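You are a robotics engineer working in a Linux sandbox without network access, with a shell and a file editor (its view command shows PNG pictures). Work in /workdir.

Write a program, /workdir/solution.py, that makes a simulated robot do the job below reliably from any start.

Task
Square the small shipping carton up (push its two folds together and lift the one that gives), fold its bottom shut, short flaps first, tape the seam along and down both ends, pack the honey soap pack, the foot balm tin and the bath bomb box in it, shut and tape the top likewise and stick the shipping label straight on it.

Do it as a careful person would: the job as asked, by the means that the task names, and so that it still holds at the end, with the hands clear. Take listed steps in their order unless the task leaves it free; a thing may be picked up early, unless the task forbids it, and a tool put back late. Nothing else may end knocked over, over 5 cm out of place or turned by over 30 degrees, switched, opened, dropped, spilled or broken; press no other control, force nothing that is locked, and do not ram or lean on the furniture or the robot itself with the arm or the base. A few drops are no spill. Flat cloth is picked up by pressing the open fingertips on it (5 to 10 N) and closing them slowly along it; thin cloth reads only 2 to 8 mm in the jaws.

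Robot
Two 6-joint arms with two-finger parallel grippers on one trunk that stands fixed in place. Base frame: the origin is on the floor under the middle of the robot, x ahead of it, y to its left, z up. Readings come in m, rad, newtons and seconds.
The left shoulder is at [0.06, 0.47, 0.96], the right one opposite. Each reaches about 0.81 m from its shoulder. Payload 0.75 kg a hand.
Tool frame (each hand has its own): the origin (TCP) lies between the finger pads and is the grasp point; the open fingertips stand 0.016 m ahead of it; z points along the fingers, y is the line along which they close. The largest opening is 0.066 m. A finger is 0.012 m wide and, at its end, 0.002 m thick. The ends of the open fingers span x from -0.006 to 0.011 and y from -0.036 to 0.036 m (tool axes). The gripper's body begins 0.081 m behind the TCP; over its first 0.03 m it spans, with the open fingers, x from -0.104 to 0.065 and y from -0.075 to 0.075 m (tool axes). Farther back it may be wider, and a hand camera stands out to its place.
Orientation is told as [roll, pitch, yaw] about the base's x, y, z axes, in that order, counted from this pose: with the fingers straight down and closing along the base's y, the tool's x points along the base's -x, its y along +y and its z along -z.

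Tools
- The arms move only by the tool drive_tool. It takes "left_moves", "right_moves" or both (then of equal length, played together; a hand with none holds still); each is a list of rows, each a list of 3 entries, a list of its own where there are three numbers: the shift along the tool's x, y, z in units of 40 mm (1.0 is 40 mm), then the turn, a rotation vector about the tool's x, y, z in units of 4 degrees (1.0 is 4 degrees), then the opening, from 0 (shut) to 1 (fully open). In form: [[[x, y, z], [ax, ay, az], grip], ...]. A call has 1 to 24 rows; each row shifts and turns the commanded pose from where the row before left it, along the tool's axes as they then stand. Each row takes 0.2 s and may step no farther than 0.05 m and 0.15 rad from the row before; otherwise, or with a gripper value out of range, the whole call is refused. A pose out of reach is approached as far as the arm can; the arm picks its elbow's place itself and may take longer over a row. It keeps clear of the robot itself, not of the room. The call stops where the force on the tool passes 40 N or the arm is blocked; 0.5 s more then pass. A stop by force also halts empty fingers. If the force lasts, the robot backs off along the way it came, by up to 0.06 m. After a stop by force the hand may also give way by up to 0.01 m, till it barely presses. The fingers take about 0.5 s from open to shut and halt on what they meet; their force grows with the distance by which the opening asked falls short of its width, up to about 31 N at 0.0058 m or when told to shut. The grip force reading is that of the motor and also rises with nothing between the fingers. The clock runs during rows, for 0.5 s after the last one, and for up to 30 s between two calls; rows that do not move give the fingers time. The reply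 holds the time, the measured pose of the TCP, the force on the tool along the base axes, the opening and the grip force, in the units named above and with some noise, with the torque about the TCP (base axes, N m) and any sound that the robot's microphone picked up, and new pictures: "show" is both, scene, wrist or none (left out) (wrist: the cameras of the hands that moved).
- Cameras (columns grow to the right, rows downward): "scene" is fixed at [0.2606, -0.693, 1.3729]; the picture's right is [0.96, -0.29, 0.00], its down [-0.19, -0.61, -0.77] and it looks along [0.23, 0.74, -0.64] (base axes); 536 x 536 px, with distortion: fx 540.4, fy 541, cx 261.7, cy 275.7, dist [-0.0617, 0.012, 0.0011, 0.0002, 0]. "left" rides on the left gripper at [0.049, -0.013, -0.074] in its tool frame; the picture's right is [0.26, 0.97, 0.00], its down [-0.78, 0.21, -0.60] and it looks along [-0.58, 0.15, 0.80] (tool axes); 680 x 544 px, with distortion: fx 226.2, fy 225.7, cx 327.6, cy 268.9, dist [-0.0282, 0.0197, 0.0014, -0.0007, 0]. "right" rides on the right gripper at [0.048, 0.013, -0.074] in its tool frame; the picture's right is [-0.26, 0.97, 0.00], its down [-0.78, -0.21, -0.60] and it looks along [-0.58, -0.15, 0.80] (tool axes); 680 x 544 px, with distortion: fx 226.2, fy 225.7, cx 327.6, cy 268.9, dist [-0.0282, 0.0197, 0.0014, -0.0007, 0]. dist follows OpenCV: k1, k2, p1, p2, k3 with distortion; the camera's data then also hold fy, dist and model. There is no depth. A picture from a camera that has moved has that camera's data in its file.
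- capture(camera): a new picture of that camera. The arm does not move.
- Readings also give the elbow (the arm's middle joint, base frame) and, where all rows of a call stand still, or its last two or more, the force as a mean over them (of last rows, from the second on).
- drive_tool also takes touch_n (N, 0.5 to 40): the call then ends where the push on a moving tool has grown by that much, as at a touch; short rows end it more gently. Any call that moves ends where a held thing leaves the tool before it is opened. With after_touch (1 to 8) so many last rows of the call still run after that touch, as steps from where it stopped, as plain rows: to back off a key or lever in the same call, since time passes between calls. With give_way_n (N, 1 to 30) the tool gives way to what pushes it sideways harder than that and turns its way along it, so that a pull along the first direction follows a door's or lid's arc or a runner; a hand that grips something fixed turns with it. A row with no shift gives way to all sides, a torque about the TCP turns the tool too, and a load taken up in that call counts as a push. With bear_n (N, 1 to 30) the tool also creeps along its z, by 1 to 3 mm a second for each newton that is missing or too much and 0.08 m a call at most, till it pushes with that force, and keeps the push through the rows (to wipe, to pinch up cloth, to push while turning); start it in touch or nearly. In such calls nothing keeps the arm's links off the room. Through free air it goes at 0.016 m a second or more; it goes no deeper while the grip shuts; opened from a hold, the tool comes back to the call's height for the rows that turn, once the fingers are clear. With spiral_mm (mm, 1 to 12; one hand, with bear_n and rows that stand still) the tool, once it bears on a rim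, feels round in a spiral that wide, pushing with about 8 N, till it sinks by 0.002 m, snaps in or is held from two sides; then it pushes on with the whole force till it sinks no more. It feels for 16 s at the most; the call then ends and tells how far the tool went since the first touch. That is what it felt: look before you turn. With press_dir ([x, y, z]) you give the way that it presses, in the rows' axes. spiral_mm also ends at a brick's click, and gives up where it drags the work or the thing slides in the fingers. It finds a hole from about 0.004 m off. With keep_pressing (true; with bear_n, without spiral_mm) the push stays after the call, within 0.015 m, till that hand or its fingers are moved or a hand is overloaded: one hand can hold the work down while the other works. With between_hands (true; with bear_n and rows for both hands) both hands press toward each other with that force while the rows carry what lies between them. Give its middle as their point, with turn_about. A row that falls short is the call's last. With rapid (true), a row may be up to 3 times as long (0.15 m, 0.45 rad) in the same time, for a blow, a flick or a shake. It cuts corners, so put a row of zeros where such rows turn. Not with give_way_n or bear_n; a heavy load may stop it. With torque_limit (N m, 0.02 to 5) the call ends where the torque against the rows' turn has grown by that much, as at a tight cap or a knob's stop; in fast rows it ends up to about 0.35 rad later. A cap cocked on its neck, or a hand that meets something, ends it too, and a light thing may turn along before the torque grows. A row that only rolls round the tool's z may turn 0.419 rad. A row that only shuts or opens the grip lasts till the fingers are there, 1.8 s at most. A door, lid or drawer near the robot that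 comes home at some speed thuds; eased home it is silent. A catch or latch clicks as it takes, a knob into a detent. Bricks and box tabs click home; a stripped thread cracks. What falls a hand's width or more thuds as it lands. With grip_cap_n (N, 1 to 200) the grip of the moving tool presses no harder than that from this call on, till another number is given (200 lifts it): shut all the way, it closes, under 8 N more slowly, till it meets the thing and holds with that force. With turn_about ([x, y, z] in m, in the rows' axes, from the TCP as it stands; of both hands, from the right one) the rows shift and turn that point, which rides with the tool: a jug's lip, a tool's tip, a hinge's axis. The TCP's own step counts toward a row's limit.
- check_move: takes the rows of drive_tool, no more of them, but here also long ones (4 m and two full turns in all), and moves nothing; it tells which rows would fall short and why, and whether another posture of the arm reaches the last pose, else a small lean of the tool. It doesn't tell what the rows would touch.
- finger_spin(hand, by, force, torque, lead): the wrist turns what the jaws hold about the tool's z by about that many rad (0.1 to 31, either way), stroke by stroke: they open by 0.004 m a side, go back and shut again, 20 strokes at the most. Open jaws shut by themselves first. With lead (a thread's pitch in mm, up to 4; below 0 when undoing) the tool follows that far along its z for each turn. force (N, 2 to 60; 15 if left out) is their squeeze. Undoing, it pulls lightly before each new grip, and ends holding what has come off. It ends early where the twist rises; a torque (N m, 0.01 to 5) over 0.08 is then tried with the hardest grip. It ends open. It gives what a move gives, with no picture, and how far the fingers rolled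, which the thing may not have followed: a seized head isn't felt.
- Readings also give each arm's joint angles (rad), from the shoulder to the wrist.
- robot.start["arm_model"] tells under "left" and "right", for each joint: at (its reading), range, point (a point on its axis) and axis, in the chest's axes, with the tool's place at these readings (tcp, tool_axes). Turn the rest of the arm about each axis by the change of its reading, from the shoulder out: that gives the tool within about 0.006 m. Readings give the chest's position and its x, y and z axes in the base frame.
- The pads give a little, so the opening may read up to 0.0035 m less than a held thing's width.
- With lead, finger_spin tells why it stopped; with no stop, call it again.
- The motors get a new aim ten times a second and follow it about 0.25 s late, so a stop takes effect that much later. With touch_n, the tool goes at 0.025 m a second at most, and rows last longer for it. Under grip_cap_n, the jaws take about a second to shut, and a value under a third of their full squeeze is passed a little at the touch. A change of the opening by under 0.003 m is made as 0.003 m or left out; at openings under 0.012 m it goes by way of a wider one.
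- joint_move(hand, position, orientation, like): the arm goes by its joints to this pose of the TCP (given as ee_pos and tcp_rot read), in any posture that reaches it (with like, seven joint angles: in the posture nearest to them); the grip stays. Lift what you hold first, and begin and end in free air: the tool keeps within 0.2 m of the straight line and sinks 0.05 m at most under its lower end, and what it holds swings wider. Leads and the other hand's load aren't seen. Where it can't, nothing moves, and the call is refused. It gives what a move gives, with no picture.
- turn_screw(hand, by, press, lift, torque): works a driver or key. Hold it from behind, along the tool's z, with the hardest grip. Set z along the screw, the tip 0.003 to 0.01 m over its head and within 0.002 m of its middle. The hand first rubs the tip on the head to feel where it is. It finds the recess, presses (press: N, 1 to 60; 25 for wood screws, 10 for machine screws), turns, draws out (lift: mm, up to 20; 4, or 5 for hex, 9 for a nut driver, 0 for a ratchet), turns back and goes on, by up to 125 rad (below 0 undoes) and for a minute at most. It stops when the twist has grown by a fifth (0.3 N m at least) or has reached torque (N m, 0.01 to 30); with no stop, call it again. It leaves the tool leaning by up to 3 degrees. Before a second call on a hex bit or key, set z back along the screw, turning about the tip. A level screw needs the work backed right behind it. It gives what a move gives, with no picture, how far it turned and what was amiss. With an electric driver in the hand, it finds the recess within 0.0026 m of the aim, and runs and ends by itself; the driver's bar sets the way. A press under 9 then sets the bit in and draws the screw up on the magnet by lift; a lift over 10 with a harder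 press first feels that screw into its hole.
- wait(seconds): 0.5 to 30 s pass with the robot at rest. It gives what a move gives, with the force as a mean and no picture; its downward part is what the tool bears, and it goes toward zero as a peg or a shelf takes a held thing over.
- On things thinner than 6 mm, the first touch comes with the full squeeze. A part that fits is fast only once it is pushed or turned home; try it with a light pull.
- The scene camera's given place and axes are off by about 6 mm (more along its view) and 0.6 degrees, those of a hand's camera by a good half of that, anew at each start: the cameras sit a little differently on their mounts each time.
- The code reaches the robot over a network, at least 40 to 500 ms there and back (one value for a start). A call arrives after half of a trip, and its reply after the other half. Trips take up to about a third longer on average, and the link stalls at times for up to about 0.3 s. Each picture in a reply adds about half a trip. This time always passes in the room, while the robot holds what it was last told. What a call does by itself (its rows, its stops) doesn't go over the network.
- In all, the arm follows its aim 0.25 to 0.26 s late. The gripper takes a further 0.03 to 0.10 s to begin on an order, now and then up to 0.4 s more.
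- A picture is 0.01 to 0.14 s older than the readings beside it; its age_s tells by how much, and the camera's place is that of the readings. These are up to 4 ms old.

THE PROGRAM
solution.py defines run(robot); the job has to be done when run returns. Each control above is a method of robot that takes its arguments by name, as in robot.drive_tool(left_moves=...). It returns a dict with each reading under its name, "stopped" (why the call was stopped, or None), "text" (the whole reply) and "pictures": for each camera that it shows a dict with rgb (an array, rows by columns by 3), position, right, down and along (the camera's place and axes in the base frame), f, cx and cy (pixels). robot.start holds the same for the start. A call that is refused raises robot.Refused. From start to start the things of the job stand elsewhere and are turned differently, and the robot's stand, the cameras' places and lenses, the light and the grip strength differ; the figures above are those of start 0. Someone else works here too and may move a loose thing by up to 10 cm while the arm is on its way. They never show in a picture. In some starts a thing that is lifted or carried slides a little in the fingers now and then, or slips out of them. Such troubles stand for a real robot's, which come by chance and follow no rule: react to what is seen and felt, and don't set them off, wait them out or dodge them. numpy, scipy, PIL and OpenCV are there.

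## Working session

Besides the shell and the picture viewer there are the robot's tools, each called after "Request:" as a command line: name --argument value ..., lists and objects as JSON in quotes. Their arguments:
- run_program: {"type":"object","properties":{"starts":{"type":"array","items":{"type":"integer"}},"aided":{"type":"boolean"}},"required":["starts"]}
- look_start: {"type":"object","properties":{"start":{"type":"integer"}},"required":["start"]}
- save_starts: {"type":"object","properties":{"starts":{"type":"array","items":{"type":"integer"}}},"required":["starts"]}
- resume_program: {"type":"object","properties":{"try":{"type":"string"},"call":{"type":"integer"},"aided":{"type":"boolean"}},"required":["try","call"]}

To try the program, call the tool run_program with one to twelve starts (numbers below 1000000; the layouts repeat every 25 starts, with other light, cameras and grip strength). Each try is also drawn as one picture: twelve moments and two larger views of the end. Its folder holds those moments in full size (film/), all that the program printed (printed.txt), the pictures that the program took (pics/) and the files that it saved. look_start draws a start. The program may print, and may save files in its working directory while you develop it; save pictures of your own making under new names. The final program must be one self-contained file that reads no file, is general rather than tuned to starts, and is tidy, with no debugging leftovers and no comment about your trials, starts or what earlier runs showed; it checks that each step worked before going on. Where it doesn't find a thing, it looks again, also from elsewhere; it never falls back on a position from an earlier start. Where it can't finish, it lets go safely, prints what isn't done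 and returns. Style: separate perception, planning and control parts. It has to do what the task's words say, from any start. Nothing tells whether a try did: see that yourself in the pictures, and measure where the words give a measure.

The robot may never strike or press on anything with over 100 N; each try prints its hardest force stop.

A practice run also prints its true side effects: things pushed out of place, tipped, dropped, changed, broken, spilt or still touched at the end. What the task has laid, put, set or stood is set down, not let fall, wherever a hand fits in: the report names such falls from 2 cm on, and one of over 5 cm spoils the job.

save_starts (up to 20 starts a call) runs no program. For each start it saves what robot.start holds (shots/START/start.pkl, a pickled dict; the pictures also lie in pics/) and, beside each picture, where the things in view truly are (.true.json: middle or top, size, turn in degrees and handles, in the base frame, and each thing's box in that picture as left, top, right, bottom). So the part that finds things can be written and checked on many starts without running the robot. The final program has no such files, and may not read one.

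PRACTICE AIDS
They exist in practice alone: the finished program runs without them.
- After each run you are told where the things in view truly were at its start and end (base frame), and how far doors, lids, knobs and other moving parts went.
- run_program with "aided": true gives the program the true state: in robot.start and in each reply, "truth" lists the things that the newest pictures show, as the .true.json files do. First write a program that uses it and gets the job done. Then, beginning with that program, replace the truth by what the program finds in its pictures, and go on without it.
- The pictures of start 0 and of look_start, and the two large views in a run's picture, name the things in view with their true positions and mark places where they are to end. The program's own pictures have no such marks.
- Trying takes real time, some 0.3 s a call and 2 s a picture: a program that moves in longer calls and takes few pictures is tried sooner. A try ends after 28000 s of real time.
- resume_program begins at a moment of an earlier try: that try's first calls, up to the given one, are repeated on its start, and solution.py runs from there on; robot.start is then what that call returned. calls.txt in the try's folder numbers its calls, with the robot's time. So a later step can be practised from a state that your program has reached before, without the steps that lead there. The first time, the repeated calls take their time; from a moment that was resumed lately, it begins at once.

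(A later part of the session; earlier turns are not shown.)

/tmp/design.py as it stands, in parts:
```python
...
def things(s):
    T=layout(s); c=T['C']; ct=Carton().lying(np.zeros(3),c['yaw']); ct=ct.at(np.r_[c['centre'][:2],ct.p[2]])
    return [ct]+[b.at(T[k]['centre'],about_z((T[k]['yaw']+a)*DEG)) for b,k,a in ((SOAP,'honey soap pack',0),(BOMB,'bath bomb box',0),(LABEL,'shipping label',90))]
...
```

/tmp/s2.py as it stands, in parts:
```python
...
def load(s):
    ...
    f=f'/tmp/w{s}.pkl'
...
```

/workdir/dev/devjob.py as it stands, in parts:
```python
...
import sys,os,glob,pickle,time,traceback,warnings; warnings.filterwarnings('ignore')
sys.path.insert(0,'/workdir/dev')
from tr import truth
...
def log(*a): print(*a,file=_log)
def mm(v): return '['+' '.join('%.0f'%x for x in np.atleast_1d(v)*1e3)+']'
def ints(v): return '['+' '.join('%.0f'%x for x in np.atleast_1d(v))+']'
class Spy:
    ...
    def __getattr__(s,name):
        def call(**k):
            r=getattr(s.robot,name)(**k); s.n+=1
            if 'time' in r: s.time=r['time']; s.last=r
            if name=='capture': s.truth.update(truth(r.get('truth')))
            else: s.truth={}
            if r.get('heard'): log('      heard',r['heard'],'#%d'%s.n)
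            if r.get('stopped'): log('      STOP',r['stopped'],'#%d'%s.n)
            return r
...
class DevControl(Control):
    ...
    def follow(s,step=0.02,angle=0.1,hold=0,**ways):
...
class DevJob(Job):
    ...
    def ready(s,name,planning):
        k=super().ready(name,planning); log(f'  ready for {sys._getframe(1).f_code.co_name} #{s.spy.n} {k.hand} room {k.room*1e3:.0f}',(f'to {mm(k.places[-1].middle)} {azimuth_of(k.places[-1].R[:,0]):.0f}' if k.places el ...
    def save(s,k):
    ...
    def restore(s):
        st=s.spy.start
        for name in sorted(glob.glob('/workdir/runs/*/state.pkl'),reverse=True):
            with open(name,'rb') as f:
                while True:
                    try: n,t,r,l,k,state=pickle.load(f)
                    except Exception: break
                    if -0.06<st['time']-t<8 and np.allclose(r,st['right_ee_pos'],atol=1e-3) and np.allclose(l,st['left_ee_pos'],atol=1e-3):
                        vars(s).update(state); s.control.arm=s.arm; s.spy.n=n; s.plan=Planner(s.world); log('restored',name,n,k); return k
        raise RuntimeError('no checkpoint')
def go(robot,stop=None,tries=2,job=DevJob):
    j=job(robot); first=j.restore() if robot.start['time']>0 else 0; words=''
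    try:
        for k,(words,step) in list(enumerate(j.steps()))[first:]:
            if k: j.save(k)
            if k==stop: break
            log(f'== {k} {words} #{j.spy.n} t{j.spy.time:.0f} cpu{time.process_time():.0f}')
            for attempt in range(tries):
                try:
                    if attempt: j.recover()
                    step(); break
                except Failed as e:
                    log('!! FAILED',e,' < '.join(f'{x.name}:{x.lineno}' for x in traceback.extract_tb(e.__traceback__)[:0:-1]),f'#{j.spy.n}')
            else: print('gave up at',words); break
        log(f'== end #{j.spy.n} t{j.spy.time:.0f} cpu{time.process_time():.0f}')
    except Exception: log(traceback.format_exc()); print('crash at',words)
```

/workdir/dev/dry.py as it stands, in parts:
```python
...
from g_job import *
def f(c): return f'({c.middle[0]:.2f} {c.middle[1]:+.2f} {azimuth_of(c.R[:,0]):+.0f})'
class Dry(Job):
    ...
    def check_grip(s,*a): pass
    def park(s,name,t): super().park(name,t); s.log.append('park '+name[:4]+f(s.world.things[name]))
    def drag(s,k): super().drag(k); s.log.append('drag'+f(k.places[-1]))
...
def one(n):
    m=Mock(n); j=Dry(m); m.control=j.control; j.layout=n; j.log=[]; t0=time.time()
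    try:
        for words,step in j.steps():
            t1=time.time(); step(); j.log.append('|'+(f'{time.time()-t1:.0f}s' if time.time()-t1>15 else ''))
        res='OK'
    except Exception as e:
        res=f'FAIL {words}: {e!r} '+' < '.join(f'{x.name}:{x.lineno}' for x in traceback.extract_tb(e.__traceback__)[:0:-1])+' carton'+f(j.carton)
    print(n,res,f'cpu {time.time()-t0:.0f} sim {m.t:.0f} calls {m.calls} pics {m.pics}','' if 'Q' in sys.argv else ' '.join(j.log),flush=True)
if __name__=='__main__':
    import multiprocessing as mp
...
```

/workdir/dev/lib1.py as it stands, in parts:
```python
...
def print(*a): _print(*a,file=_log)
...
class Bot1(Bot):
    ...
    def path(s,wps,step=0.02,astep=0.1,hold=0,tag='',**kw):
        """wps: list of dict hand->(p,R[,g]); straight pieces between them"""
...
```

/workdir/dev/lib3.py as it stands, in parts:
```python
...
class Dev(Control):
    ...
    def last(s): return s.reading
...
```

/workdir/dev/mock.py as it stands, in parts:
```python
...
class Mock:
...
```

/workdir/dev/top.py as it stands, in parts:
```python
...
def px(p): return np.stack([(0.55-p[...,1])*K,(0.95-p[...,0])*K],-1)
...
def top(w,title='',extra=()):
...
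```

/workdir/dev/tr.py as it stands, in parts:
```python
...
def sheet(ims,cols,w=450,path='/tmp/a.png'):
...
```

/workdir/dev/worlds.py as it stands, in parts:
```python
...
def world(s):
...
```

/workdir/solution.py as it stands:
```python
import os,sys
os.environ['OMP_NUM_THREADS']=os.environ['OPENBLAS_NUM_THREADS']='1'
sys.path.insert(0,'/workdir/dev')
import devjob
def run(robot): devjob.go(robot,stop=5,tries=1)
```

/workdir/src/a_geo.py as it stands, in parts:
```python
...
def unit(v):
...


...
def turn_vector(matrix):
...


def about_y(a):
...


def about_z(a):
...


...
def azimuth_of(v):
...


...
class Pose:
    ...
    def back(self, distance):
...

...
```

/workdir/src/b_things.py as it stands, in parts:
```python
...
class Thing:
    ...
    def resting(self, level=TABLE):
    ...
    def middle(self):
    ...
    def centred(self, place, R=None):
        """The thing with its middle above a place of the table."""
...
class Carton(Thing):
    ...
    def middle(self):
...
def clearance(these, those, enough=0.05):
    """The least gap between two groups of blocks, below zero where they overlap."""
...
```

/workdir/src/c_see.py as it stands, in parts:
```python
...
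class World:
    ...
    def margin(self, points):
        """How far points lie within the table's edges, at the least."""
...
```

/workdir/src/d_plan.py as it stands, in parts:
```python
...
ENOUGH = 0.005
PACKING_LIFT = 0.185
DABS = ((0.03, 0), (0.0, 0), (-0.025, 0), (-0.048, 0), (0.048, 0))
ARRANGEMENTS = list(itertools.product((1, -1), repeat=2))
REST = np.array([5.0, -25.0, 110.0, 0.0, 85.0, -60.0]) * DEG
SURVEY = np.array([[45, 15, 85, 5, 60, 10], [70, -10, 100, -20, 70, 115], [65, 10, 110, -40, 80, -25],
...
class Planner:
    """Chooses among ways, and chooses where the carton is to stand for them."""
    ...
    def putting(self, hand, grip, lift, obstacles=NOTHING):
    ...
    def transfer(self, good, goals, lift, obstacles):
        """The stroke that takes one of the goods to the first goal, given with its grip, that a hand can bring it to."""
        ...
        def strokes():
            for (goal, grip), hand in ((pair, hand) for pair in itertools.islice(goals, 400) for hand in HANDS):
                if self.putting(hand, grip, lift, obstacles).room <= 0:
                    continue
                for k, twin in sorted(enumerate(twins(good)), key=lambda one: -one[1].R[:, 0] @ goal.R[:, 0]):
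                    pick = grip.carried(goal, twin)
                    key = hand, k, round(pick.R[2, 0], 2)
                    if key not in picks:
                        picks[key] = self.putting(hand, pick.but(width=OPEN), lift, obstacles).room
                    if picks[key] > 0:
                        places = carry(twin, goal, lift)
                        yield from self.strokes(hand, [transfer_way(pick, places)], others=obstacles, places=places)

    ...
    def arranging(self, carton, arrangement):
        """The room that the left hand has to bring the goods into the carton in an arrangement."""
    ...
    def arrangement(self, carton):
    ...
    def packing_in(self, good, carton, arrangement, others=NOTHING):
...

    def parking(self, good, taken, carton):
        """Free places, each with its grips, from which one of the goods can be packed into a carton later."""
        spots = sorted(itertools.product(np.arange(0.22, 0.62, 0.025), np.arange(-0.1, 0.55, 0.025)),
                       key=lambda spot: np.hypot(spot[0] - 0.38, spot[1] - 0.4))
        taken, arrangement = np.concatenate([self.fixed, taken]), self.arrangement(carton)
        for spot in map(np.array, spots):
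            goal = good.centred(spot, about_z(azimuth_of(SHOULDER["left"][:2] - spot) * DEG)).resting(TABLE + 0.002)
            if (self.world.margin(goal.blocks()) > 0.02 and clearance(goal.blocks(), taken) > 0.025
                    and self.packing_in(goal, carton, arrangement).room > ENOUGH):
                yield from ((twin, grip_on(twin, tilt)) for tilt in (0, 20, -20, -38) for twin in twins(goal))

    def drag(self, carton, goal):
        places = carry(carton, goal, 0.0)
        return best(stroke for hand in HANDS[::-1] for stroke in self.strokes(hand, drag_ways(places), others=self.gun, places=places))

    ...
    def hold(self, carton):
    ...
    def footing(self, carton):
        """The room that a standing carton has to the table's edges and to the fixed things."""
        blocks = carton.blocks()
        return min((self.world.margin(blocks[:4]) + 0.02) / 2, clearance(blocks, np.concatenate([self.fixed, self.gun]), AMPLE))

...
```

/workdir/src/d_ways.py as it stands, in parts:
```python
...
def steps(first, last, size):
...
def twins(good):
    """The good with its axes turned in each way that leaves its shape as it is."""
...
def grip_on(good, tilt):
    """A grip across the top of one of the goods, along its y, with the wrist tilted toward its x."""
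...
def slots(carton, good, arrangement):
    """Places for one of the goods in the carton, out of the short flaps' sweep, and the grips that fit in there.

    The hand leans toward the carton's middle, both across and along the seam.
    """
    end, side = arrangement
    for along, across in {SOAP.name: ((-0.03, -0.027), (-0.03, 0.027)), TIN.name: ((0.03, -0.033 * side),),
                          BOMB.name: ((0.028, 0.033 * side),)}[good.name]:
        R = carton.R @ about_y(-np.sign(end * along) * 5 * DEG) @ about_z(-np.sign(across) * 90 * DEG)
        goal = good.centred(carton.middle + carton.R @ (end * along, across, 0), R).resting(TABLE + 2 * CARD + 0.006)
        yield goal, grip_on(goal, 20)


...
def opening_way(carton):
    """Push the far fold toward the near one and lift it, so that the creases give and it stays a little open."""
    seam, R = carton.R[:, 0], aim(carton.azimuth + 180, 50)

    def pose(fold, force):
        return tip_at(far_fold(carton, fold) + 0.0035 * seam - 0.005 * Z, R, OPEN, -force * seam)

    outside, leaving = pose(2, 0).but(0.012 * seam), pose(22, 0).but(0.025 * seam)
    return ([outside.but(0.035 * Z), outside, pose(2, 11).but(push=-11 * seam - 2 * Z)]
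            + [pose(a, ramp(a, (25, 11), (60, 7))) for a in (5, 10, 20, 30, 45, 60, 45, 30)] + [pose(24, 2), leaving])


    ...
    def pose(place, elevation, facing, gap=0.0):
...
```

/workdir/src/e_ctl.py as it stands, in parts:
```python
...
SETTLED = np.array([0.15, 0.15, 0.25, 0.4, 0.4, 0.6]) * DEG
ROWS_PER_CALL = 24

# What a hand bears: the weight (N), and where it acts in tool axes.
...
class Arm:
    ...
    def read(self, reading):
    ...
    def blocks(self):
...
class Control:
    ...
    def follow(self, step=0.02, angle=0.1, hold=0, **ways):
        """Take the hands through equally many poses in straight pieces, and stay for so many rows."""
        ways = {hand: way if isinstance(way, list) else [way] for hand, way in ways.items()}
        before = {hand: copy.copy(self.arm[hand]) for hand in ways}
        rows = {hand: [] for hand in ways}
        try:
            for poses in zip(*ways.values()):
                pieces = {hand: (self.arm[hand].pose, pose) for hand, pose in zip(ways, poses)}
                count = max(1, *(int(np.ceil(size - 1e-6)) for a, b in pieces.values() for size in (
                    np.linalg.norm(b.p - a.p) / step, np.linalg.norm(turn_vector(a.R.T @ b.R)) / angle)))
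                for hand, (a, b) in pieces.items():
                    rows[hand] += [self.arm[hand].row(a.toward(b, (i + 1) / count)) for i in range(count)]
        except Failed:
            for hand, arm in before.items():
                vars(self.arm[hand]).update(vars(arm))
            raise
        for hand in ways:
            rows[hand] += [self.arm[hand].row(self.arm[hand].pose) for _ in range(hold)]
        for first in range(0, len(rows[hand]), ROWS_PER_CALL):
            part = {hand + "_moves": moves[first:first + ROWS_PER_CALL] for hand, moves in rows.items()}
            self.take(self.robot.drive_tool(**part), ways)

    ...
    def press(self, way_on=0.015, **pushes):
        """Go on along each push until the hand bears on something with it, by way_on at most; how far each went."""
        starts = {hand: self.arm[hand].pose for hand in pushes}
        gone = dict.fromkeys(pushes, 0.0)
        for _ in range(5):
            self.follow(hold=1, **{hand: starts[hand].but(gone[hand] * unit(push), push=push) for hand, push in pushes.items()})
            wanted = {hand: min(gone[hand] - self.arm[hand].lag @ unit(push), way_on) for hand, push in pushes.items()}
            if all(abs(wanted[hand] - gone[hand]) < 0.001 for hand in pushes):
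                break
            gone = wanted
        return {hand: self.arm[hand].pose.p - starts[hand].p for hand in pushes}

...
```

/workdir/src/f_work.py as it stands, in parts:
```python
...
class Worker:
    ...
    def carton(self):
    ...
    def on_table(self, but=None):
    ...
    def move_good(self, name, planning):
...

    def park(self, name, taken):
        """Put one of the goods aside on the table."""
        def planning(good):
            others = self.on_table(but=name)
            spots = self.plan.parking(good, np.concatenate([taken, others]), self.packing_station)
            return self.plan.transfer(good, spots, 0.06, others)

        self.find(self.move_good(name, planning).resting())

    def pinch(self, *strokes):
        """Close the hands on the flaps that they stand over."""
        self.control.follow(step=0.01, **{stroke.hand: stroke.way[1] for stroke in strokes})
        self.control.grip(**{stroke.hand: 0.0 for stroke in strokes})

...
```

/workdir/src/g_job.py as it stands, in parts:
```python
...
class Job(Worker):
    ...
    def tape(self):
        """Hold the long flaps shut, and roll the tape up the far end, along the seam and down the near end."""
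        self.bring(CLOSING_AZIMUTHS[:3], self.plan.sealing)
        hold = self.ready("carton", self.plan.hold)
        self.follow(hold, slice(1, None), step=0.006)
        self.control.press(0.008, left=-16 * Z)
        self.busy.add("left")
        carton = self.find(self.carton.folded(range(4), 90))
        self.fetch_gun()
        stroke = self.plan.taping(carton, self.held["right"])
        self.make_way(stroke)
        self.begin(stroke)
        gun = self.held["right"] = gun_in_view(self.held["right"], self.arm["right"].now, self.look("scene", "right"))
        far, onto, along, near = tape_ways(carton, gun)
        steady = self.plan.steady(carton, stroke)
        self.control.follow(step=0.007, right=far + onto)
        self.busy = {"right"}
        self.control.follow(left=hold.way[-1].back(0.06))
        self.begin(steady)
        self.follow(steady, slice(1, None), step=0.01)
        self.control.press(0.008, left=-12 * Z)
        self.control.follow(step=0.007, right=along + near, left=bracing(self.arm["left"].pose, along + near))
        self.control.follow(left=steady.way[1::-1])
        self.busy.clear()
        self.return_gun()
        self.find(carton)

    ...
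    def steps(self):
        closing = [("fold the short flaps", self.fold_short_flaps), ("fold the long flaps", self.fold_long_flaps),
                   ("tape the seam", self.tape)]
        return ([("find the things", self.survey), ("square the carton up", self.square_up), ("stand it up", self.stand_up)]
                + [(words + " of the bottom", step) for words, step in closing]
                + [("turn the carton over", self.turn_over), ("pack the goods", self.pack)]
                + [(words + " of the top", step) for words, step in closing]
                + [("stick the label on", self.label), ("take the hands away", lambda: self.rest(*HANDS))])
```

```bash
cd /workdir; cut -c1-200 runs/062_start2/log.txt | tail -22; echo; cut -c1-200 runs/062_start20/log.txt | tail -32; cat /tmp/dry.txt | cut -c1-600
```

```text
   carton [445 -221 747] az-90.2 [1 1 -0 1 1] err[0 -1 1]~1 true fold 2.0 [0 0 ? 0] [0 0 ? 0] yaw -90.0 tilt 0
   honey soa [461 181 754] 15 err[-0 -0 -0] yaw 15.0 tilt 0
   bath bomb [329 103 761] 31 err[-0 -0 0] yaw 121.0 tilt 0
   label [584 124 815] -0 err[-1 -1 0] yaw -90.0 tilt 0
   foot balm [426 86 755] -3 err[0 -0 -1] yaw -16.0 tilt 0
   tape gun [479 -554 769] 5
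   edge 0.28 leaflet [799 -221 740] offsets [-0.  -0.1  0.   0.5 -0.5 -0.5 -0.9 -0.3 -0.1  2.   1.1 -0.7] seal [440 -40] -35 pack [400 140] -7
== 1 square the carton up #65 t98 cpu7
  confirm #71 t110 carton [445 -222 746] az-90.1 [1 1 -0 1 1] err[-0 -2 0]~2 true fold 2.0 [0 0 ? 0] [0 0 -0 0] yaw -90.0 tilt 0 agree 0.98 0s
  ready for bring_to #74 right room 12 to [360 -200 747] -90
    drag:205 #75 R[445 -223 767] lag[-0 1 -2] a0.2 w65.6 F[-3 -1 9]
    press [0 0 2] #77 R[445 -224 767] lag[-0 3 -0] a0.2 w65.9 F[0 -1 8]
    drag:208 #78 R[361 -198 767] lag[-1 -2 -1] a0.5 w65.9 F[5 1 7]
    drag:209 #79 R[361 -196 817] lag[-0 -3 0] a0.4 w65.9 F[1 0 -1]
  locate #87 t130 carton [362 -197 747] az-89.3 [1 2 -0 1 1] err[-1 -0 1]~1 true fold 2.0 [0 0 ? 0] [0 0 ? 0] yaw -89.0 tilt 0 agree 0.93 0s
  confirm #95 t140 carton [363 -198 747] az-89.4 [1 2 -0 1 1] err[-0 -1 1]~2 true fold 2.0 [0 0 -0 0] [0 0 -0 0] yaw -89.0 tilt 0 agree 0.90 0s
  ready for open_out #100 right room 12 
    open_out:33 #101 R[365 -409 758] lag[0 1 0] a0.4 w65.9 F[-1 -0 1] L[360 8 757] lag[1 0 -0] a0.2 w65.9 F[0 0 1]
    press [0 0 0] [0 0 -2] #103 L[360 8 757] lag[1 0 0] a0.1 w65.9 F[0 -1 9] R[364 -409 756] lag[0 1 -0] a0.4 w65.9 F[-0 -1 10]
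      STOP stopped in row 4 (right hand): the force on the tool passed its limit at 40 N (the readings are from after the stop); the commanded pose is now the measured one #104
!! FAILED a move was stopped: stopped in row 4 (right hand): the force on the tool passed its limit at 40 N (the readings are from after the stop); the commanded pose is now the measured one take:116 
== end #104 t152 cpu11

  confirm #71 t113 foot balm [505 85 755] -1 err[9 -1 -1] yaw 97.0 tilt 0 agree 0.83 0s
  ready for take #72 left room 10 to [395 400 758] 168
    take:153 #73 L[503 85 768] lag[2 -0 3] a0.3 w66.0 F[-3 3 0]
    take:154 #74 L[502 86 767] lag[2 -2 5] a0.8 w52.5 F[-2 2 1]
    move_good:172 #75 L[397 399 834] lag[-2 1 -2] a0.3 w52.5 F[2 -1 -0]
    move_good:175 #76 L[396 400 775] lag[-1 -0 -1] a0.2 w52.5 F[0 -0 -0]
    let_go:165 #77 L[395 400 774] lag[-0 -0 0] a0.3 w60.5 F[0 0 -0]
    move_good:177 #78 L[394 401 852] lag[1 -1 -0] a0.3 w60.5 F[-0 -0 -1]
  locate #87 t138 foot balm [397 400 755] 167 err[9 -0 -1] yaw 86.0 tilt 0 agree 0.92 0s
  confirm #95 t146 carton [491 -212 747] az-91.2 [0 2 -0 0 1] err[9 0 0]~3 true fold 2.0 [0 0 ? 0] [0 0 ? 0] yaw -91.0 tilt 0 agree 0.97 0s
  ready for bring_to #98 right room 12 to [440 -120 747] -90
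    drag:205 #99 R[490 -211 766] lag[2 -1 -1] a0.3 w65.8 F[-1 -1 6]
    press [0 0 0] #100 R[490 -211 766] lag[2 -1 -1] a0.3 w65.8 F[-1 -0 13]
    drag:208 #101 R[441 -121 766] lag[-1 1 -1] a0.1 w66.0 F[-1 -5 10]
    drag:209 #102 R[438 -119 817] lag[3 -2 -1] a0.3 w66.0 F[-1 -0 -1]
  locate #110 t166 carton [440 -123 747] az-89.0 [0 2 -0 0 2] err[8 -0 0]~2 true fold 2.0 [0 0 ? 0] [0 0 ? 0] yaw -89.0 tilt 0 agree 0.97 0s
  confirm #118 t174 bath bomb [421 113 761] 86 err[10 -1 0] yaw -94.0 tilt 0 agree 0.66 0s
  ready for take #121 left room 12 to [395 300 763] 153
    take:153 #122 L[421 113 783] lag[-0 0 0] a0.4 w66.0 F[0 -1 2]
    take:154 #123 L[421 112 783] lag[-1 1 0] a0.5 w51.0 F[-1 0 4]
    move_good:172 #124 L[395 299 844] lag[-0 1 -1] a0.2 w51.0 F[1 -2 -2]
    move_good:175 #125 L[393 300 785] lag[2 -0 0] a0.4 w51.0 F[-1 0 -0]
    let_go:165 #126 L[393 301 783] lag[2 -1 2] a0.4 w59.0 F[-0 -0 1]
    move_good:177 #127 L[395 300 863] lag[0 0 -0] a0.3 w59.0 F[-0 0 -1]
  locate #135 t199 bath bomb [390 302 761] 153 err[9 0 0] yaw -117.0 tilt 0 agree 0.93 0s
  confirm #147 t213 carton [441 -122 747] az-89.0 [0 2 -0 0 2] err[8 1 0]~3 true fold 2.0 [0 0 -0 0] [0 0 -0 0] yaw -89.0 tilt 0 agree 0.91 0s
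  ready for open_out #153 right room 12 
    open_out:33 #154 R[445 -333 759] lag[-1 0 1] a0.6 w66.0 F[-1 -0 2] L[439 84 758] lag[-2 -1 -1] a0.2 w66.0 F[-2 2 2]
    press [0 0 -0] [0 0 -3] #156 L[439 85 757] lag[-2 -1 -0] a0.2 w66.0 F[-1 1 12] R[447 -335 755] lag[-3 2 1] a0.4 w66.0 F[-1 -2 10]
      STOP stopped in row 4 (right hand): the force on the tool passed its limit at 40 N (the readings are from after the stop); the commanded pose is now the measured one #157
!! FAILED a move was stopped: stopped in row 4 (right hand): the force on the tool passed its limit at 40 N (the readings are from after the stop); the commanded pose is now the measured one take:116 
== end #157 t227 cpu15
0 OK cpu 14 sim 1149 calls 540 pics 178 | drag(0.48 -0.12 -100) park foot(0.39 +0.40 -162) park hone(0.42 +0.50 -175) | lug(0.45 +0.03 -70) | lug(0.47 -0.03 -39) | | | clamp(0.47 -0.03 -109) | lug(0.48 -0.08 -30) two(0.48 -0.08 -30) park hone(0.42 +0.50 -175) park bath(0.47 +0.37 +167) lug(0.48 +0.12 -45) park bath(0.39 +0.30 +63) | lug(0.47 -0.03 -39) | | | | |
1 FAIL stick the label on: Failed('the work is out of reach') make_way:121 < ready:135 < bring_to:232 < bring:225 < label:219 carton(0.44 -0.04 -25) cpu 18 sim 1077 calls 503 pics 172 | park bath(0.47 +0.40 +170) park foot(0.37 +0.40 -163) drag(0.36 -0.20 -90) | lug(0.44 -0.04 -35) | | | | clamp(0.44 -0.08 -35) clamp(0.44 -0.08 -105) | park hone(0.39 +0.30 +153) lug(0.44 -0.00 -45) two(0.44 -0.00 -45) lug(0.39 -0.01 -7) lug(0.40 +0.10 -7) | lug(0.39 -0.03 -16) lug(0.44 -0.04 -25) | | |
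2 FAIL pack the goods: Failed('the work is out of reach') make_way:121 < ready:135 < take:151 < move_good:170 < park:187 < park:13 < pack:200 carton(0.40 +0.04 -45) cpu 7 sim 551 calls 257 pics 86 | drag(0.36 -0.20 -90) park foot(0.37 +0.40 +167) park bath(0.44 +0.37 +166) | lug(0.40 -0.08 -45) | | | | clamp(0.40 -0.08 -115) | lug(0.40 +0.04 -45) two(0.40 +0.04 -45)
3 FAIL stick the label on: Failed('the carton cannot be brought into reach') bring_to:236 < bring:225 < label:219 carton(0.44 -0.00 -35) cpu 14 sim 1237 calls 588 pics 202 | park bath(0.37 +0.40 +167) drag(0.44 -0.20 -90) | park foot(0.44 +0.37 +166) lug(0.44 -0.04 -35) | | | | park hone(0.39 +0.30 +153) clamp(0.44 -0.04 -105) | lug(0.44 -0.00 -45) two(0.44 -0.00 -45) lug(0.44 +0.08 -45) park bath(0.37 +0.42 +172) park bath(0.34 +0.27 -124) | lug(0.44 -0.00 -35) | | | clamp(0.44 -0.00 -35) clamp(0.44 -0.00 -35) clamp(0.44 -0.00 -35) clamp(0.44 -0.00 -35) clamp(0.44 -0.00 -35) clamp(0.44 -0.00 
4 FAIL fold the short flaps of the bottom: Failed('the work is out of reach') make_way:121 < ready:135 < take:151 < move_good:170 < park:187 < park:13 < make_way:126 < ready:135 < bring_to:232 < bring:225 < fold_short_flaps:78 carton(0.44 -0.11 -115) cpu 14 sim 162 calls 79 pics 30 | drag(0.45 -0.26 -85) park bath(0.39 +0.37 +164) | lug(0.44 -0.11 -115) |
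5 FAIL square the carton up: Failed('the work is out of reach') make_way:121 < ready:135 < take:151 < move_good:170 < park:187 < park:13 < make_way:126 < ready:135 < bring_to:232 < bring:225 < square_up:22 carton(0.39 -0.32 -110) cpu 4 sim 5 calls 2 pics 0 |
6 FAIL square the carton up: Failed('the work is out of reach') make_way:121 < ready:135 < take:151 < move_good:170 < park:187 < park:13 < make_way:126 < ready:135 < bend:42 < square_up:25 carton(0.40 -0.24 -90) cpu 6 sim 79 calls 41 pics 18 | park bath(0.52 +0.22 +152) drag(0.40 -0.24 -90)
7 FAIL pack the goods: Failed('the work is out of reach') make_way:121 < ready:135 < take:151 < move_good:170 < park:187 < park:13 < pack:200 carton(0.40 -0.00 -45) cpu 9 sim 545 calls 254 pics 86 | park hone(0.42 +0.35 +162) drag(0.36 -0.20 -90) park bath(0.37 +0.27 +148) | lug(0.40 -0.08 -45) | | | | clamp(0.40 -0.08 -115) | lug(0.40 -0.00 -45) two(0.40 -0.00 -45)
8 FAIL fold the short flaps of the bottom: Failed('the work is out of reach') make_way:121 < ready:135 < take:151 < move_good:170 < park:187 < park:13 < make_way:126 < ready:135 < bring_to:232 < bring:225 < fold_short_flaps:78 carton(0.40 -0.13 -120) cpu 6 sim 157 calls 77 pics 30 | drag(0.40 -0.28 -90) park bath(0.57 +0.27 +159) | lug(0.40 -0.13 -120) |
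9 FAIL pack the goods: Failed('the work is out of reach') make_way:121 < ready:135 < take:151 < move_good:170 < park:187 < park:13 < pack:200 carton(0.48 -0.04 -30) cpu 21 sim 608 calls 286 pics 98 | park foot(0.57 +0.40 +172) drag(0.44 -0.18 -84) | lug(0.43 -0.13 -84) | lug(0.47 -0.03 -39) | | | clamp(0.48 -0.08 -35) clamp(0.48 -0.08 -105) | lug(0.48 -0.12 -67) lug(0.48 -0.04 -30) two(0.48 -0.04 -30)
10 FAIL pack the goods: Failed('the work is out of reach') make_way:121 < ready:135 < take:151 < move_good:170 < park:187 < park:13 < pack:200 carton(0.32 -0.12 -30) cpu 21 sim 549 calls 256 pics 86 | drag(0.35 -0.29 -98) |15s lug(0.31 -0.14 -98) | lug(0.32 -0.12 -45) | | | park hone(0.39 +0.30 +153) clamp(0.32 -0.12 -115) | lug(0.32 -0.12 -30) two(0.32 -0.12 -30)
11 FAIL tape the seam of the bottom: Failed('the left hand cannot reach [ 0.333 -0.02   0.995]') row:83 < follow:129 < tape:164 carton(0.39 -0.06 -35) cpu 5 sim 351 calls 167 pics 59 | drag(0.36 -0.24 -90) park foot(0.37 +0.40 +167) | lug(0.39 -0.06 -35) | | |
13 FAIL square the carton up: Failed('the work is out of reach') make_way:121 < ready:135 < take:151 < move_good:170 < park:187 < park:13 < make_way:126 < ready:135 < bend:42 < square_up:25 carton(0.40 -0.24 -90) cpu 5 sim 81 calls 42 pics 18 | drag(0.40 -0.24 -90) park foot(0.37 +0.40 +167)
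14 FAIL stand it up: Failed('the work is out of reach') make_way:121 < ready:135 < take:151 < move_good:170 < park:187 < park:13 < make_way:126 < ready:135 < stand_up:67 carton(0.34 -0.14 -100) cpu 3 sim 137 calls 67 pics 24 | drag(0.32 -0.24 -100) park bath(0.37 +0.35 +159) |
15 FAIL square the carton up: Failed('the work is out of reach') make_way:121 < ready:135 < take:151 < move_good:170 < park:187 < park:13 < make_way:126 < ready:135 < bend:42 < square_up:25 carton(0.40 -0.24 -90) cpu 7 sim 57 calls 29 pics 12 | drag(0.40 -0.24 -90)
12 FAIL stick the label on: Failed('the work is out of reach') make_way:121 < ready:135 < bring_to:232 < bring:225 < label:219 carton(0.44 -0.00 -35) cpu 21 sim 1066 calls 499 pics 172 | drag(0.40 -0.24 -90) park foot(0.37 +0.40 +167) park bath(0.34 +0.32 +153) park hone(0.47 +0.40 +170) | lug(0.40 -0.09 -120) | lug(0.44 -0.04 -35) | | | clamp(0.44 -0.04 -105) | lug(0.44 +0.04 -45) two(0.44 +0.04 -45) lug(0.39 +0.02 -1) lug(0.40 +0.11 -1) | lug(0.39 +0.06 -1) lug(0.44 -0.00 -35) | | |
16 FAIL pack the goods: Failed('the work is out of reach') make_way:121 < ready:135 < take:151 < move_good:170 < park:187 < park:13 < pack:200 carton(0.44 -0.00 -15) cpu 9 sim 547 calls 254 pics 86 | park foot(0.37 +0.37 +163) drag(0.40 -0.20 -100) | lug(0.44 -0.04 -35) | | | | park hone(0.47 +0.37 +167) clamp(0.44 -0.04 -105) | lug(0.44 -0.00 -15) two(0.44 -0.00 -15)
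17 FAIL tape the seam of the bottom: Failed('the left hand cannot reach [ 0.333 -0.02   0.995]') row:83 < follow:129 < tape:164 carton(0.39 -0.06 -35) cpu 6 sim 310 calls 148 pics 53 | drag(0.36 -0.20 -110) | lug(0.39 -0.06 -35) | | |
19 FAIL tape the seam of the bottom: Failed('the left hand cannot reach [ 0.333 -0.02   0.995]') row:83 < follow:129 < tape:164 carton(0.39 -0.06 -35) cpu 9 sim 416 calls 203 pics 77 | drag(0.36 -0.21 -102) park bath(0.37 +0.40 +167) drag(0.32 -0.08 -100) park foot(0.44 +0.37 +166) park hone(0.39 +0.30 +153) | lug(0.39 -0.06 -35) | | |
18 FAIL square the carton up: Failed('the work is out of reach') make_way:121 < ready:135 < take:151 < move_good:170 < park:187 < park:13 < make_way:126 < ready:135 < open_out:32 < square_up:23 carton(0.36 -0.12 -100) cpu 12 sim 89 calls 43 pics 18 | park foot(0.37 +0.30 +151) park bath(0.54 +0.30 +161) drag(0.36 -0.12 -100)
21 FAIL stand it up: Failed('the work is out of reach') make_way:121 < ready:135 < take:151 < move_good:170 < park:187 < park:13 < make_way:126 < ready:135 < stand_up:67 carton(0.50 -0.06 -80) cpu 5 sim 114 calls 57 pics 24 | drag(0.52 -0.16 -80) park bath(0.42 +0.42 +173) |
20 OK cpu 18 sim 1151 calls 540 pics 172 | drag(0.48 -0.20 -90) park foot(0.39 +0.40 +168) | lug(0.48 -0.05 -30) | park bath(0.47 +0.37 +167) lug(0.47 -0.03 -39) | | | clamp(0.47 -0.03 -109) | lug(0.48 -0.08 -15) two(0.48 -0.08 -15) park hone(0.42 +0.30 +155) lug(0.48 +0.10 -53) park bath(0.39 +0.30 -117) | lug(0.48 -0.01 -39) | | | | |
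22 OK cpu 21 sim 1157 calls 546 pics 178 | park bath(0.37 +0.30 +151) drag(0.32 -0.08 -100) park hone(0.49 +0.30 +159) park foot(0.27 +0.30 +141) | lug(0.34 +0.02 -70) | lug(0.32 -0.08 -45) | | | clamp(0.32 -0.08 -115) | lug(0.36 -0.08 -45) two(0.36 -0.08 -45) lug(0.32 -0.00 -45) park bath(0.42 +0.30 +155) | lug(0.36 -0.08 -45) | | | clamp(0.36 -0.16 -30) | |
23 FAIL pack the goods: Failed('the work is out of reach') make_way:121 < ready:135 < bring_to:232 < bring:225 < splay:188 < pack:194 carton(0.32 -0.12 -115) cpu 24 sim 574 calls 265 pics 92 | park hone(0.42 +0.40 +169) park foot(0.32 +0.40 +165) park bath(0.47 +0.47 -179) drag(0.32 -0.00 -100) | lug(0.34 +0.15 -70) | lug(0.33 +0.01 -70) lug(0.32 -0.12 -45) | | | clamp(0.32 -0.12 -115) |
24 OK cpu 17 sim 1127 calls 530 pics 172 | park bath(0.39 +0.40 +168) drag(0.48 -0.16 -80) | lug(0.46 -0.01 -50) | lug(0.47 -0.03 -39) | | | park foot(0.39 +0.30 +153) park hone(0.49 +0.40 +171) clamp(0.47 -0.03 -109) | lug(0.48 -0.08 -15) two(0.48 -0.08 -15) lug(0.48 +0.10 -53) park bath(0.39 +0.42 +172) | lug(0.48 -0.01 -39) | | | | |
```

```bash
cd /workdir && tail -3 runs/062_start2/calls.txt | cut -c1-1500; ls runs/062_start2/film; python3 dev/mont.py /tmp/a.png 2 600 $(ls runs/062_start2/film/* | tail -2) ; cat dev/mont.py
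```

```text
102 149.2 s drive_tool
103 150.3 s drive_tool
104 151.7 s drive_tool
00_0s.png
01_6s.png
02_24s.png
03_38s.png
04_52s.png
05_69s.png
06_83s.png
07_108s.png
08_117s.png
09_131s.png
10_140s.png
11_152s.png
import sys
from PIL import Image, ImageDraw
# usage: mont.py out cols width files...
out,cols,w=sys.argv[1],int(sys.argv[2]),int(sys.argv[3]); fs=sys.argv[4:]
ims=[]
for f in fs:
    crop=None
    if ':' in f: f,c=f.split(':'); crop=tuple(map(int,c.split(',')))
    im=Image.open(f).convert('RGB')
    if crop: im=im.crop(crop)
    im=im.resize((w,int(im.height*w/im.width)),Image.LANCZOS)
    ImageDraw.Draw(im).text((2,2),f.split('/')[-1],fill=(255,255,0))
    ims.append(im)
h=max(i.height for i in ims)
W=Image.new('RGB',(w*cols,h*((len(ims)+cols-1)//cols)))
for i,im in enumerate(ims): W.paste(im,(w*(i%cols),h*(i//cols)))
W.save(out)
```

View /tmp/a.png

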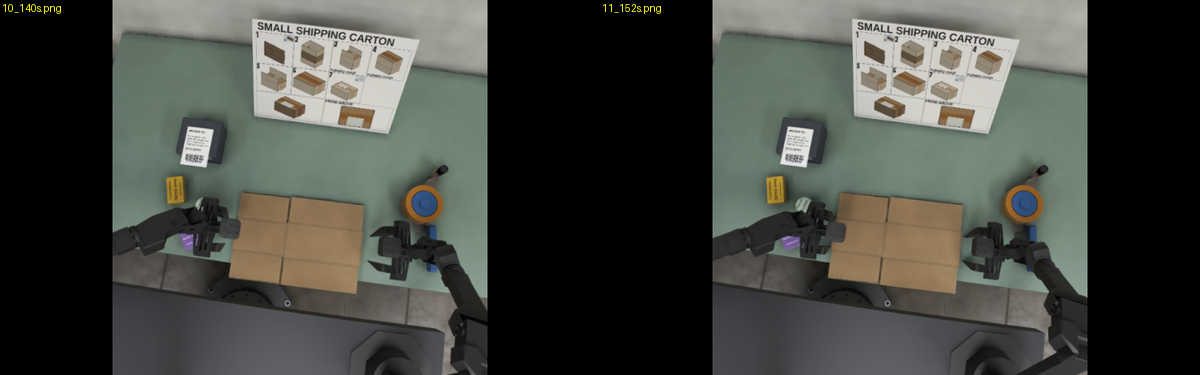

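```bash
cd /workdir && python3 - <<'E'
p='src/e_ctl.py'; s=open(p).read()
s=s.replace('''                    np.linalg.norm(b.p - a.p) / step, np.linalg.norm(turn_vector(a.R.T @ b.R)) / angle)))''','''                    (np.linalg.norm(b.p - a.p) + GIVE * np.linalg.norm(b.push - a.push)) / step,
                    np.linalg.norm(turn_vector(a.R.T @ b.R)) / angle)))''')
s=s.replace("ROWS_PER_CALL = 24\n","GIVE = 0.002\nROWS_PER_CALL = 24\n")
s=s.replace('''            self.follow(hold=1, **{hand: starts[hand].but(gone[hand] * unit(push), push=push) for hand, push in pushes.items()})''','''            self.follow(step=0.008, hold=1, **{hand: starts[hand].but(gone[hand] * unit(push), push=push) for hand, push in pushes.items()})''')
open(p,'w').write(s)
p='src/d_ways.py'; s=open(p).read()
s=s.replace("outside, pose(2, 11).but(push=-11 * seam - 2 * Z)]","outside, pose(2, 2).but(push=-2 * seam - 3 * Z), pose(2, 11).but(push=-11 * seam - 2 * Z)]")
open(p,'w').write(s)
p='dev/devjob.py'; s=open(p).read()
s=s.replace("""if k.places else '')); return k""","""if k.places else '')); s.save(s.k); return k
    def find(s,*g):
        r=super().find(*g); s.save(s.k); return r""")
s=s.replace("            if k: j.save(k)\n","            j.k=k\n            if k: j.save(k)\n")
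s=s.replace("log('      STOP',r['stopped'],'#%d'%s.n)","log('      STOP',r['stopped'][:90],'#%d'%s.n,*(f\"{h}{mm(r[h+'_ee_pos'])} F{ints(r[h+'_ft_force'])}\" for h in HANDS))")
s=s.replace("""            with open(name,'rb') as f:
                while True:
                    try: n,t,r,l,k,state=pickle.load(f)
                    except Exception: break
                    if -0.06<st['time']-t<8 and np.allclose(r,st['right_ee_pos'],atol=1e-3) and np.allclose(l,st['left_ee_pos'],atol=1e-3):
                        vars(s).update(state); s.control.arm=s.arm; s.spy.n=n; s.plan=Planner(s.world); log('restored',name,n,k); return k
""","""            hit=None
            with open(name,'rb') as f:
                while True:
                    try: n,t,r,l,k,state=pickle.load(f)
                    except Exception: break
                    if -0.06<st['time']-t<8 and np.allclose(r,st['right_ee_pos'],atol=1e-3) and np.allclose(l,st['left_ee_pos'],atol=1e-3): hit=n,k,state
            if hit:
                n,k,state=hit; vars(s).update(state); s.control.arm=s.arm; s.spy.n=n; s.plan=Planner(s.world); log('restored',name,n,k); return k
""")
open(p,'w').write(s)
E
cat > /tmp/d3.py <<'E'
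import sys; sys.path.insert(0,'/workdir/dev')
from dry import *
from top import *
import multiprocessing as mp
def one(n):
    m=Mock(n); j=Dry(m); m.control=j.control; j.layout=n; j.log=[]; last=[]
    real=j.park
    def park(name,t): last[:]=[name,t]; real(name,t)
    j.park=park
    try:
        for words,step in j.steps(): step()
        return top(j.world,f'{n} ok')
    except Failed as e: pass
    name,taken=last; w=j.world; P=j.plan; good=w.things[name]; c=j.packing_station; arr=P.arrangement(c)
    im=top(w,f'{n} {name[:4]} {words[:8]}',[(taken[::3],(255,120,120)),(c.blocks(),(0,0,255))])
    others=j.on_table(but=name); T=np.concatenate([P.fixed,taken,others])
    for spot in map(np.array,itertools.product(np.arange(0.22, 0.62, 0.025), np.arange(-0.1, 0.55, 0.025))):
        goal = good.centred(spot, about_z(azimuth_of(SHOULDER["left"][:2] - spot) * DEG)).resting(TABLE + 0.002)
        if w.margin(goal.blocks())<=0.02: continue
        free=clearance(goal.blocks(), T) > 0.025; pk=P.packing_in(goal, c, arr).room > ENOUGH
        cv2.circle(im,tuple(px(spot).astype(int).tolist()),3,(0,200,0) if free and pk else (255,0,0) if pk else (0,0,0) if free else (200,200,200),-1)
    picks=[(h,t,k) for h in HANDS for t in (0,20,-20,-38) for k,tw in enumerate(twins(good)) if P.putting(h,grip_on(tw,t).but(width=OPEN),0.06,others).room>0]
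    print(n,name,'arr',P.arranging(c,arr).round(4) if hasattr(P.arranging(c,arr),'round') else P.arranging(c,arr),f(c),'picks',len(picks),picks[:4])
    return im[:,:430]
if __name__=='__main__':
    sheet(mp.Pool(2).map(one,[int(a) for a in sys.argv[1:]],1),4,430)
E
export OMP_NUM_THREADS=1 OPENBLAS_NUM_THREADS=1; time python3 /tmp/d3.py 2 4 5 6 7 8 9 10 13 14 16 21
```

```text
real	1m22.886s
user	2m40.188s
sys	0m0.456s
```

View /tmp/a.png

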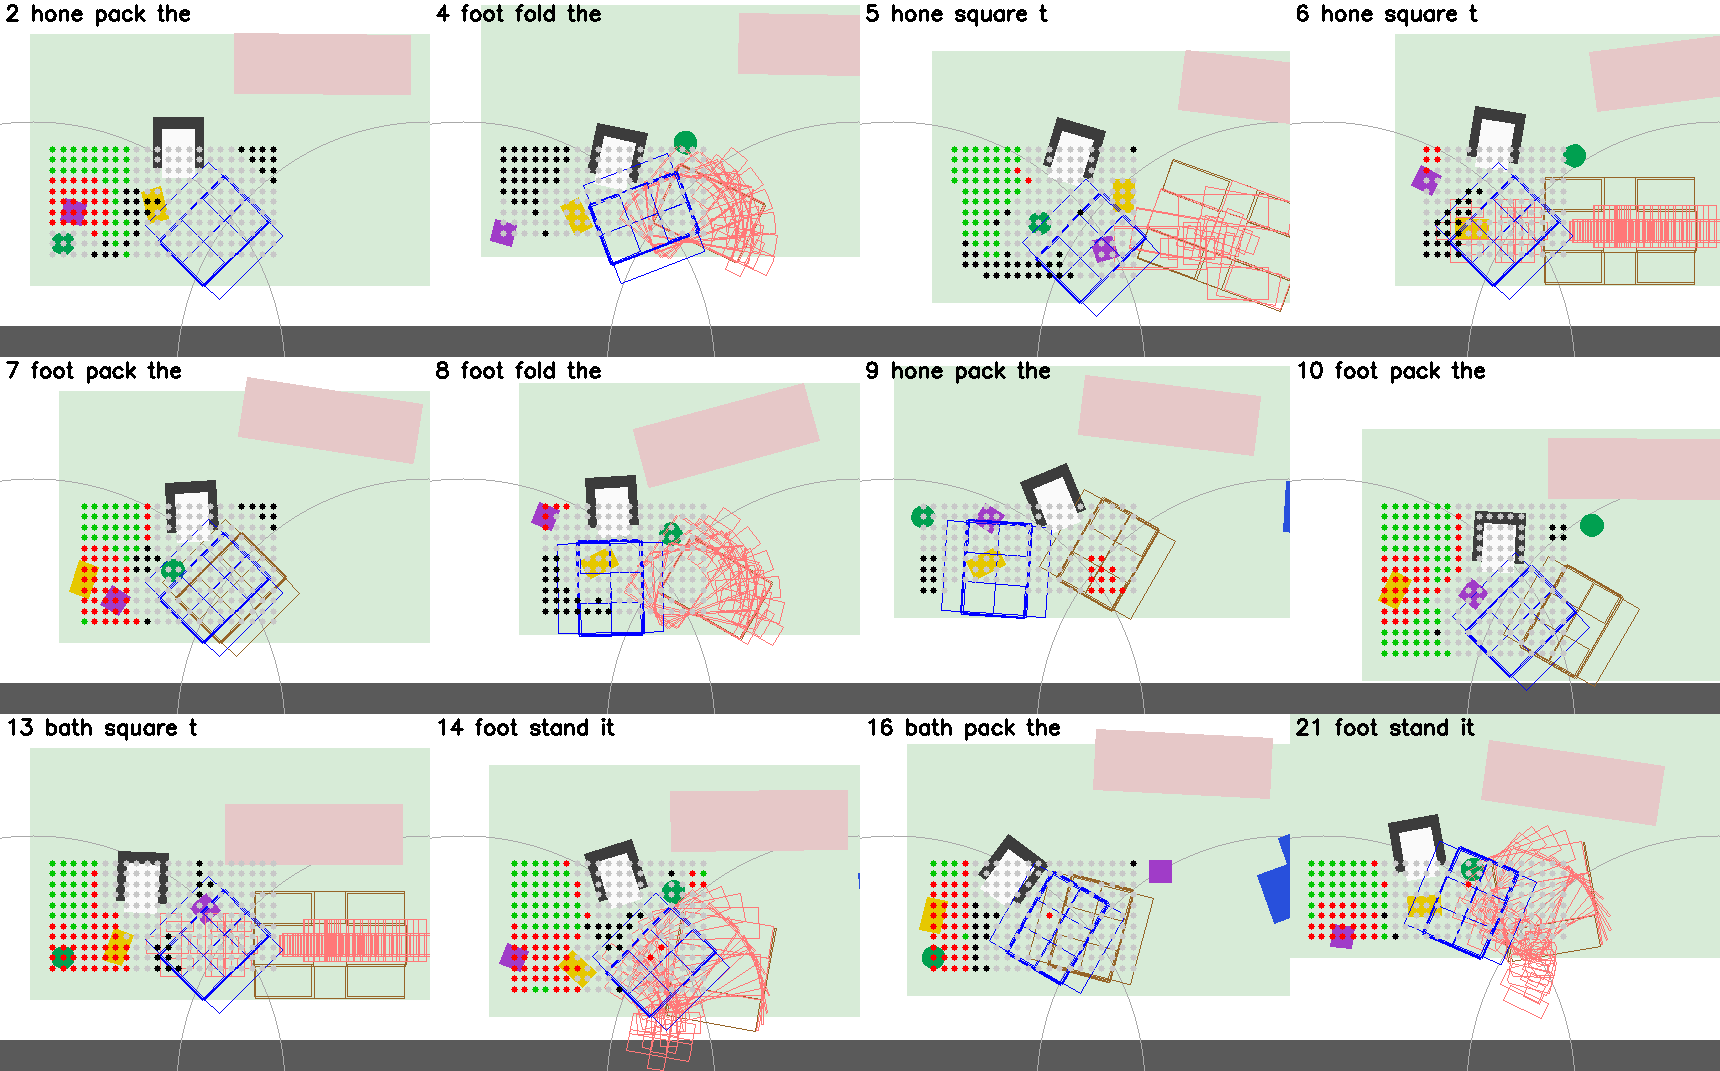

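```bash
cd /workdir && python3 - <<'E'
p='src/d_plan.py'; s=open(p).read()
a=s.index("    def parking(self"); b=s.index("    def drag(self")
s=s[:a]+'''    def free_places(self, good, near, taken):
        """Places for one of the goods on the free table, the nearest to a point first."""
        spots = map(np.array, itertools.product(np.arange(0.22, 0.63, 0.025), np.arange(-0.15, 0.55, 0.025)))
        taken = np.concatenate([self.fixed, taken])
        for spot, yaw in itertools.product(sorted(spots, key=lambda one: np.linalg.norm(one - near)), (0, 45, 90, 135)):
            if yaw < max(good.symmetry, 1):
                goal = good.centred(spot, about_z((azimuth_of(SHOULDER["left"][:2] - spot) + yaw) * DEG)).resting(TABLE + 0.002)
                if self.world.margin(goal.blocks()) > 0.02 and clearance(goal.blocks(), taken) > 0.03:
                    yield goal

    def putting_down(self, good, goals, others):
        return self.transfer(good, ((twin, grip_on(twin, tilt)) for goal in goals for tilt in TILTS for twin in twins(goal)),
                             0.06, others)

    def parking(self, good, carton, others, taken):
        """The stroke that takes one of the goods to where it is out of the way and can be packed from later.

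        If no hand reaches both places, the stroke takes it to where the left hand can go on with it.
        """
        arrangement, taken = self.arrangement(carton), np.concatenate([others, taken])
        aside = (goal for goal in self.free_places(good, ASIDE, taken)
                 if self.packing_in(goal, carton, arrangement).room > ENOUGH)
        between = (goal for goal in self.free_places(good, BETWEEN, others) if np.linalg.norm(goal.p - good.p) > 0.05
                   and self.putting("left", grip_on(goal, 20).but(width=OPEN), 0.06, others).room > ENOUGH)
        direct = self.putting_down(good, itertools.islice(aside, 12), others)
        return direct if direct.room > 0 else self.putting_down(good, between, others)

'''+s[b:]
s=s.replace("itertools.islice(goals, 400)","itertools.islice(goals, 700)")
s=s.replace("PACKING_LIFT = 0.185\n","PACKING_LIFT = 0.185\nTILTS = (0, 20, -20, -38, 34)\nASIDE, BETWEEN = np.array([0.5, 0.42]), np.array([0.38, 0.05])\n")
s=s.replace('''        blocks = carton.blocks()
        return min((self.world.margin(blocks[:4]) + 0.02) / 2,''','''        blocks, overhang = carton.blocks(), 0.02 if carton.angles[5] < BENT else 0.045
        return min((self.world.margin(blocks[:4]) + overhang) / 2,''')
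open(p,'w').write(s)
p='src/d_ways.py'; s=open(p).read()
s=s.replace("about_y(-np.sign(end * along) * 5 * DEG)","about_y((-8 if end * along > 0 else 4) * DEG)")
open(p,'w').write(s)
p='src/f_work.py'; s=open(p).read()
a=s.index("    def park(self"); b=s.index("    def pinch(self")
s=s[:a]+'''    def parking(self, good, taken=NOTHING):
        return self.plan.parking(good, self.packing_station, self.on_table(but=good.name), taken)

    def parked(self, good, taken):
        station = self.packing_station
        return (clearance(good.blocks(), taken) > 0.01
                and self.plan.packing_in(good, station, self.plan.arrangement(station)).room > ENOUGH / 2)

    def park(self, name, taken=NOTHING):
        """Put one of the goods aside on the table, out of a space that is taken."""
        for _ in range(3):
            if self.parked(self.find(self.move_good(name, lambda good: self.parking(good, taken)).resting()), taken):
                return

    def clear_table(self):
        """Put the goods aside while the flat carton leaves room to take them, the leftmost first."""
        for good in sorted((self.world.things[good.name] for good in GOODS), key=lambda good: -good.p[1]):
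            stroke = self.parking(good)
            if stroke.room > 0 and not (self.parked(good, NOTHING) and np.linalg.norm(good.p[:2] - ASIDE) <
                                        np.linalg.norm(stroke.places[-1].p[:2] - ASIDE) + 0.04):
                self.park(good.name)

'''+s[b:]
open(p,'w').write(s)
p='src/g_job.py'; s=open(p).read()
s=s.replace('''("find the things", self.survey), ("square''','''("find the things", self.survey), ("make room", self.clear_table),
                 ("square''')
s=s.replace("self.control.follow(left=hold.way[-1].back(0.06))","self.control.follow(left=hold.way[0])")
open(p,'w').write(s)
p='dev/dry.py'; s=open(p).read()
s=s.replace("def park(s,name,t): super().park(name,t); s.log.append('park '+name[:4]+f(s.world.things[name]))","def move_good(s,name,p): r=super().move_good(name,p); s.log.append(name[:2]+f(r)); return r")
s=s.replace("return f'({c.middle[0]:.2f} {c.middle[1]:+.2f} {azimuth_of(c.R[:,0]):+.0f})'","return f'({c.middle[0]*100:.0f},{c.middle[1]*100:.0f}'+(f',{c.azimuth:.0f})' if c.name=='carton' else ')')")
s=s.replace("res=f'FAIL {words}: {e!r} '+' < '.join(f'{x.name}:{x.lineno}' for x in traceback.extract_tb(e.__traceback__)[:0:-1])","res=f'FAIL {words}: {e} '+'<'.join(f'{x.name}:{x.lineno}' for x in traceback.extract_tb(e.__traceback__)[:0:-1])")
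s=s.replace("print(n,res,f'cpu {time.time()-t0:.0f} sim {m.t:.0f} calls {m.calls} pics {m.pics}',","pickle.dump((j.world,j.arrangement,j.packed,j.sealing_station,j.packing_station),open(f'/tmp/w{n}.pkl','wb'))\n    print(n,res,f'cpu {time.time()-t0:.0f} sim {m.t:.0f}','S'+f(j.sealing_station),'P'+f(j.packing_station),")
open(p,'w').write(s)
E
export OMP_NUM_THREADS=1 OPENBLAS_NUM_THREADS=1; sed -i 's/stop=5/stop=6/' solution.py; timeout 200 python3 dev/dry.py 2 20 | cut -c1-500; (nohup python3 dev/dry.py > /tmp/dry.txt 2>&1 &)
```

```text
2 OK cpu 14 sim 1120 S(40,-8,-45) P(40,4,-45) | ho(49,42) ba(59,42) fo(49,32) | drag(36,-20,-90) | lug(40,-8,-45) | | | | clamp(40,-8,-115) | lug(40,-8,-30) two(40,-8,-30) lug(40,4,-45) ho(36,4) fo(40,-0) ba(44,4) | lug(40,-0,-35) | | | clamp(40,-4,-30) | |
20 OK cpu 19 sim 1115 S(48,-8,-45) P(44,10,-7) | ho(49,40) ba(59,40) fo(39,40) | drag(48,-20,-90) | lug(48,-5,-30) | lug(47,-3,-39) | | | clamp(47,-3,-109) | lug(48,-8,-15) two(48,-8,-15) lug(44,10,-7) ho(41,8) fo(47,13) ba(46,6) | lug(46,-2,-33) | | | | |
```

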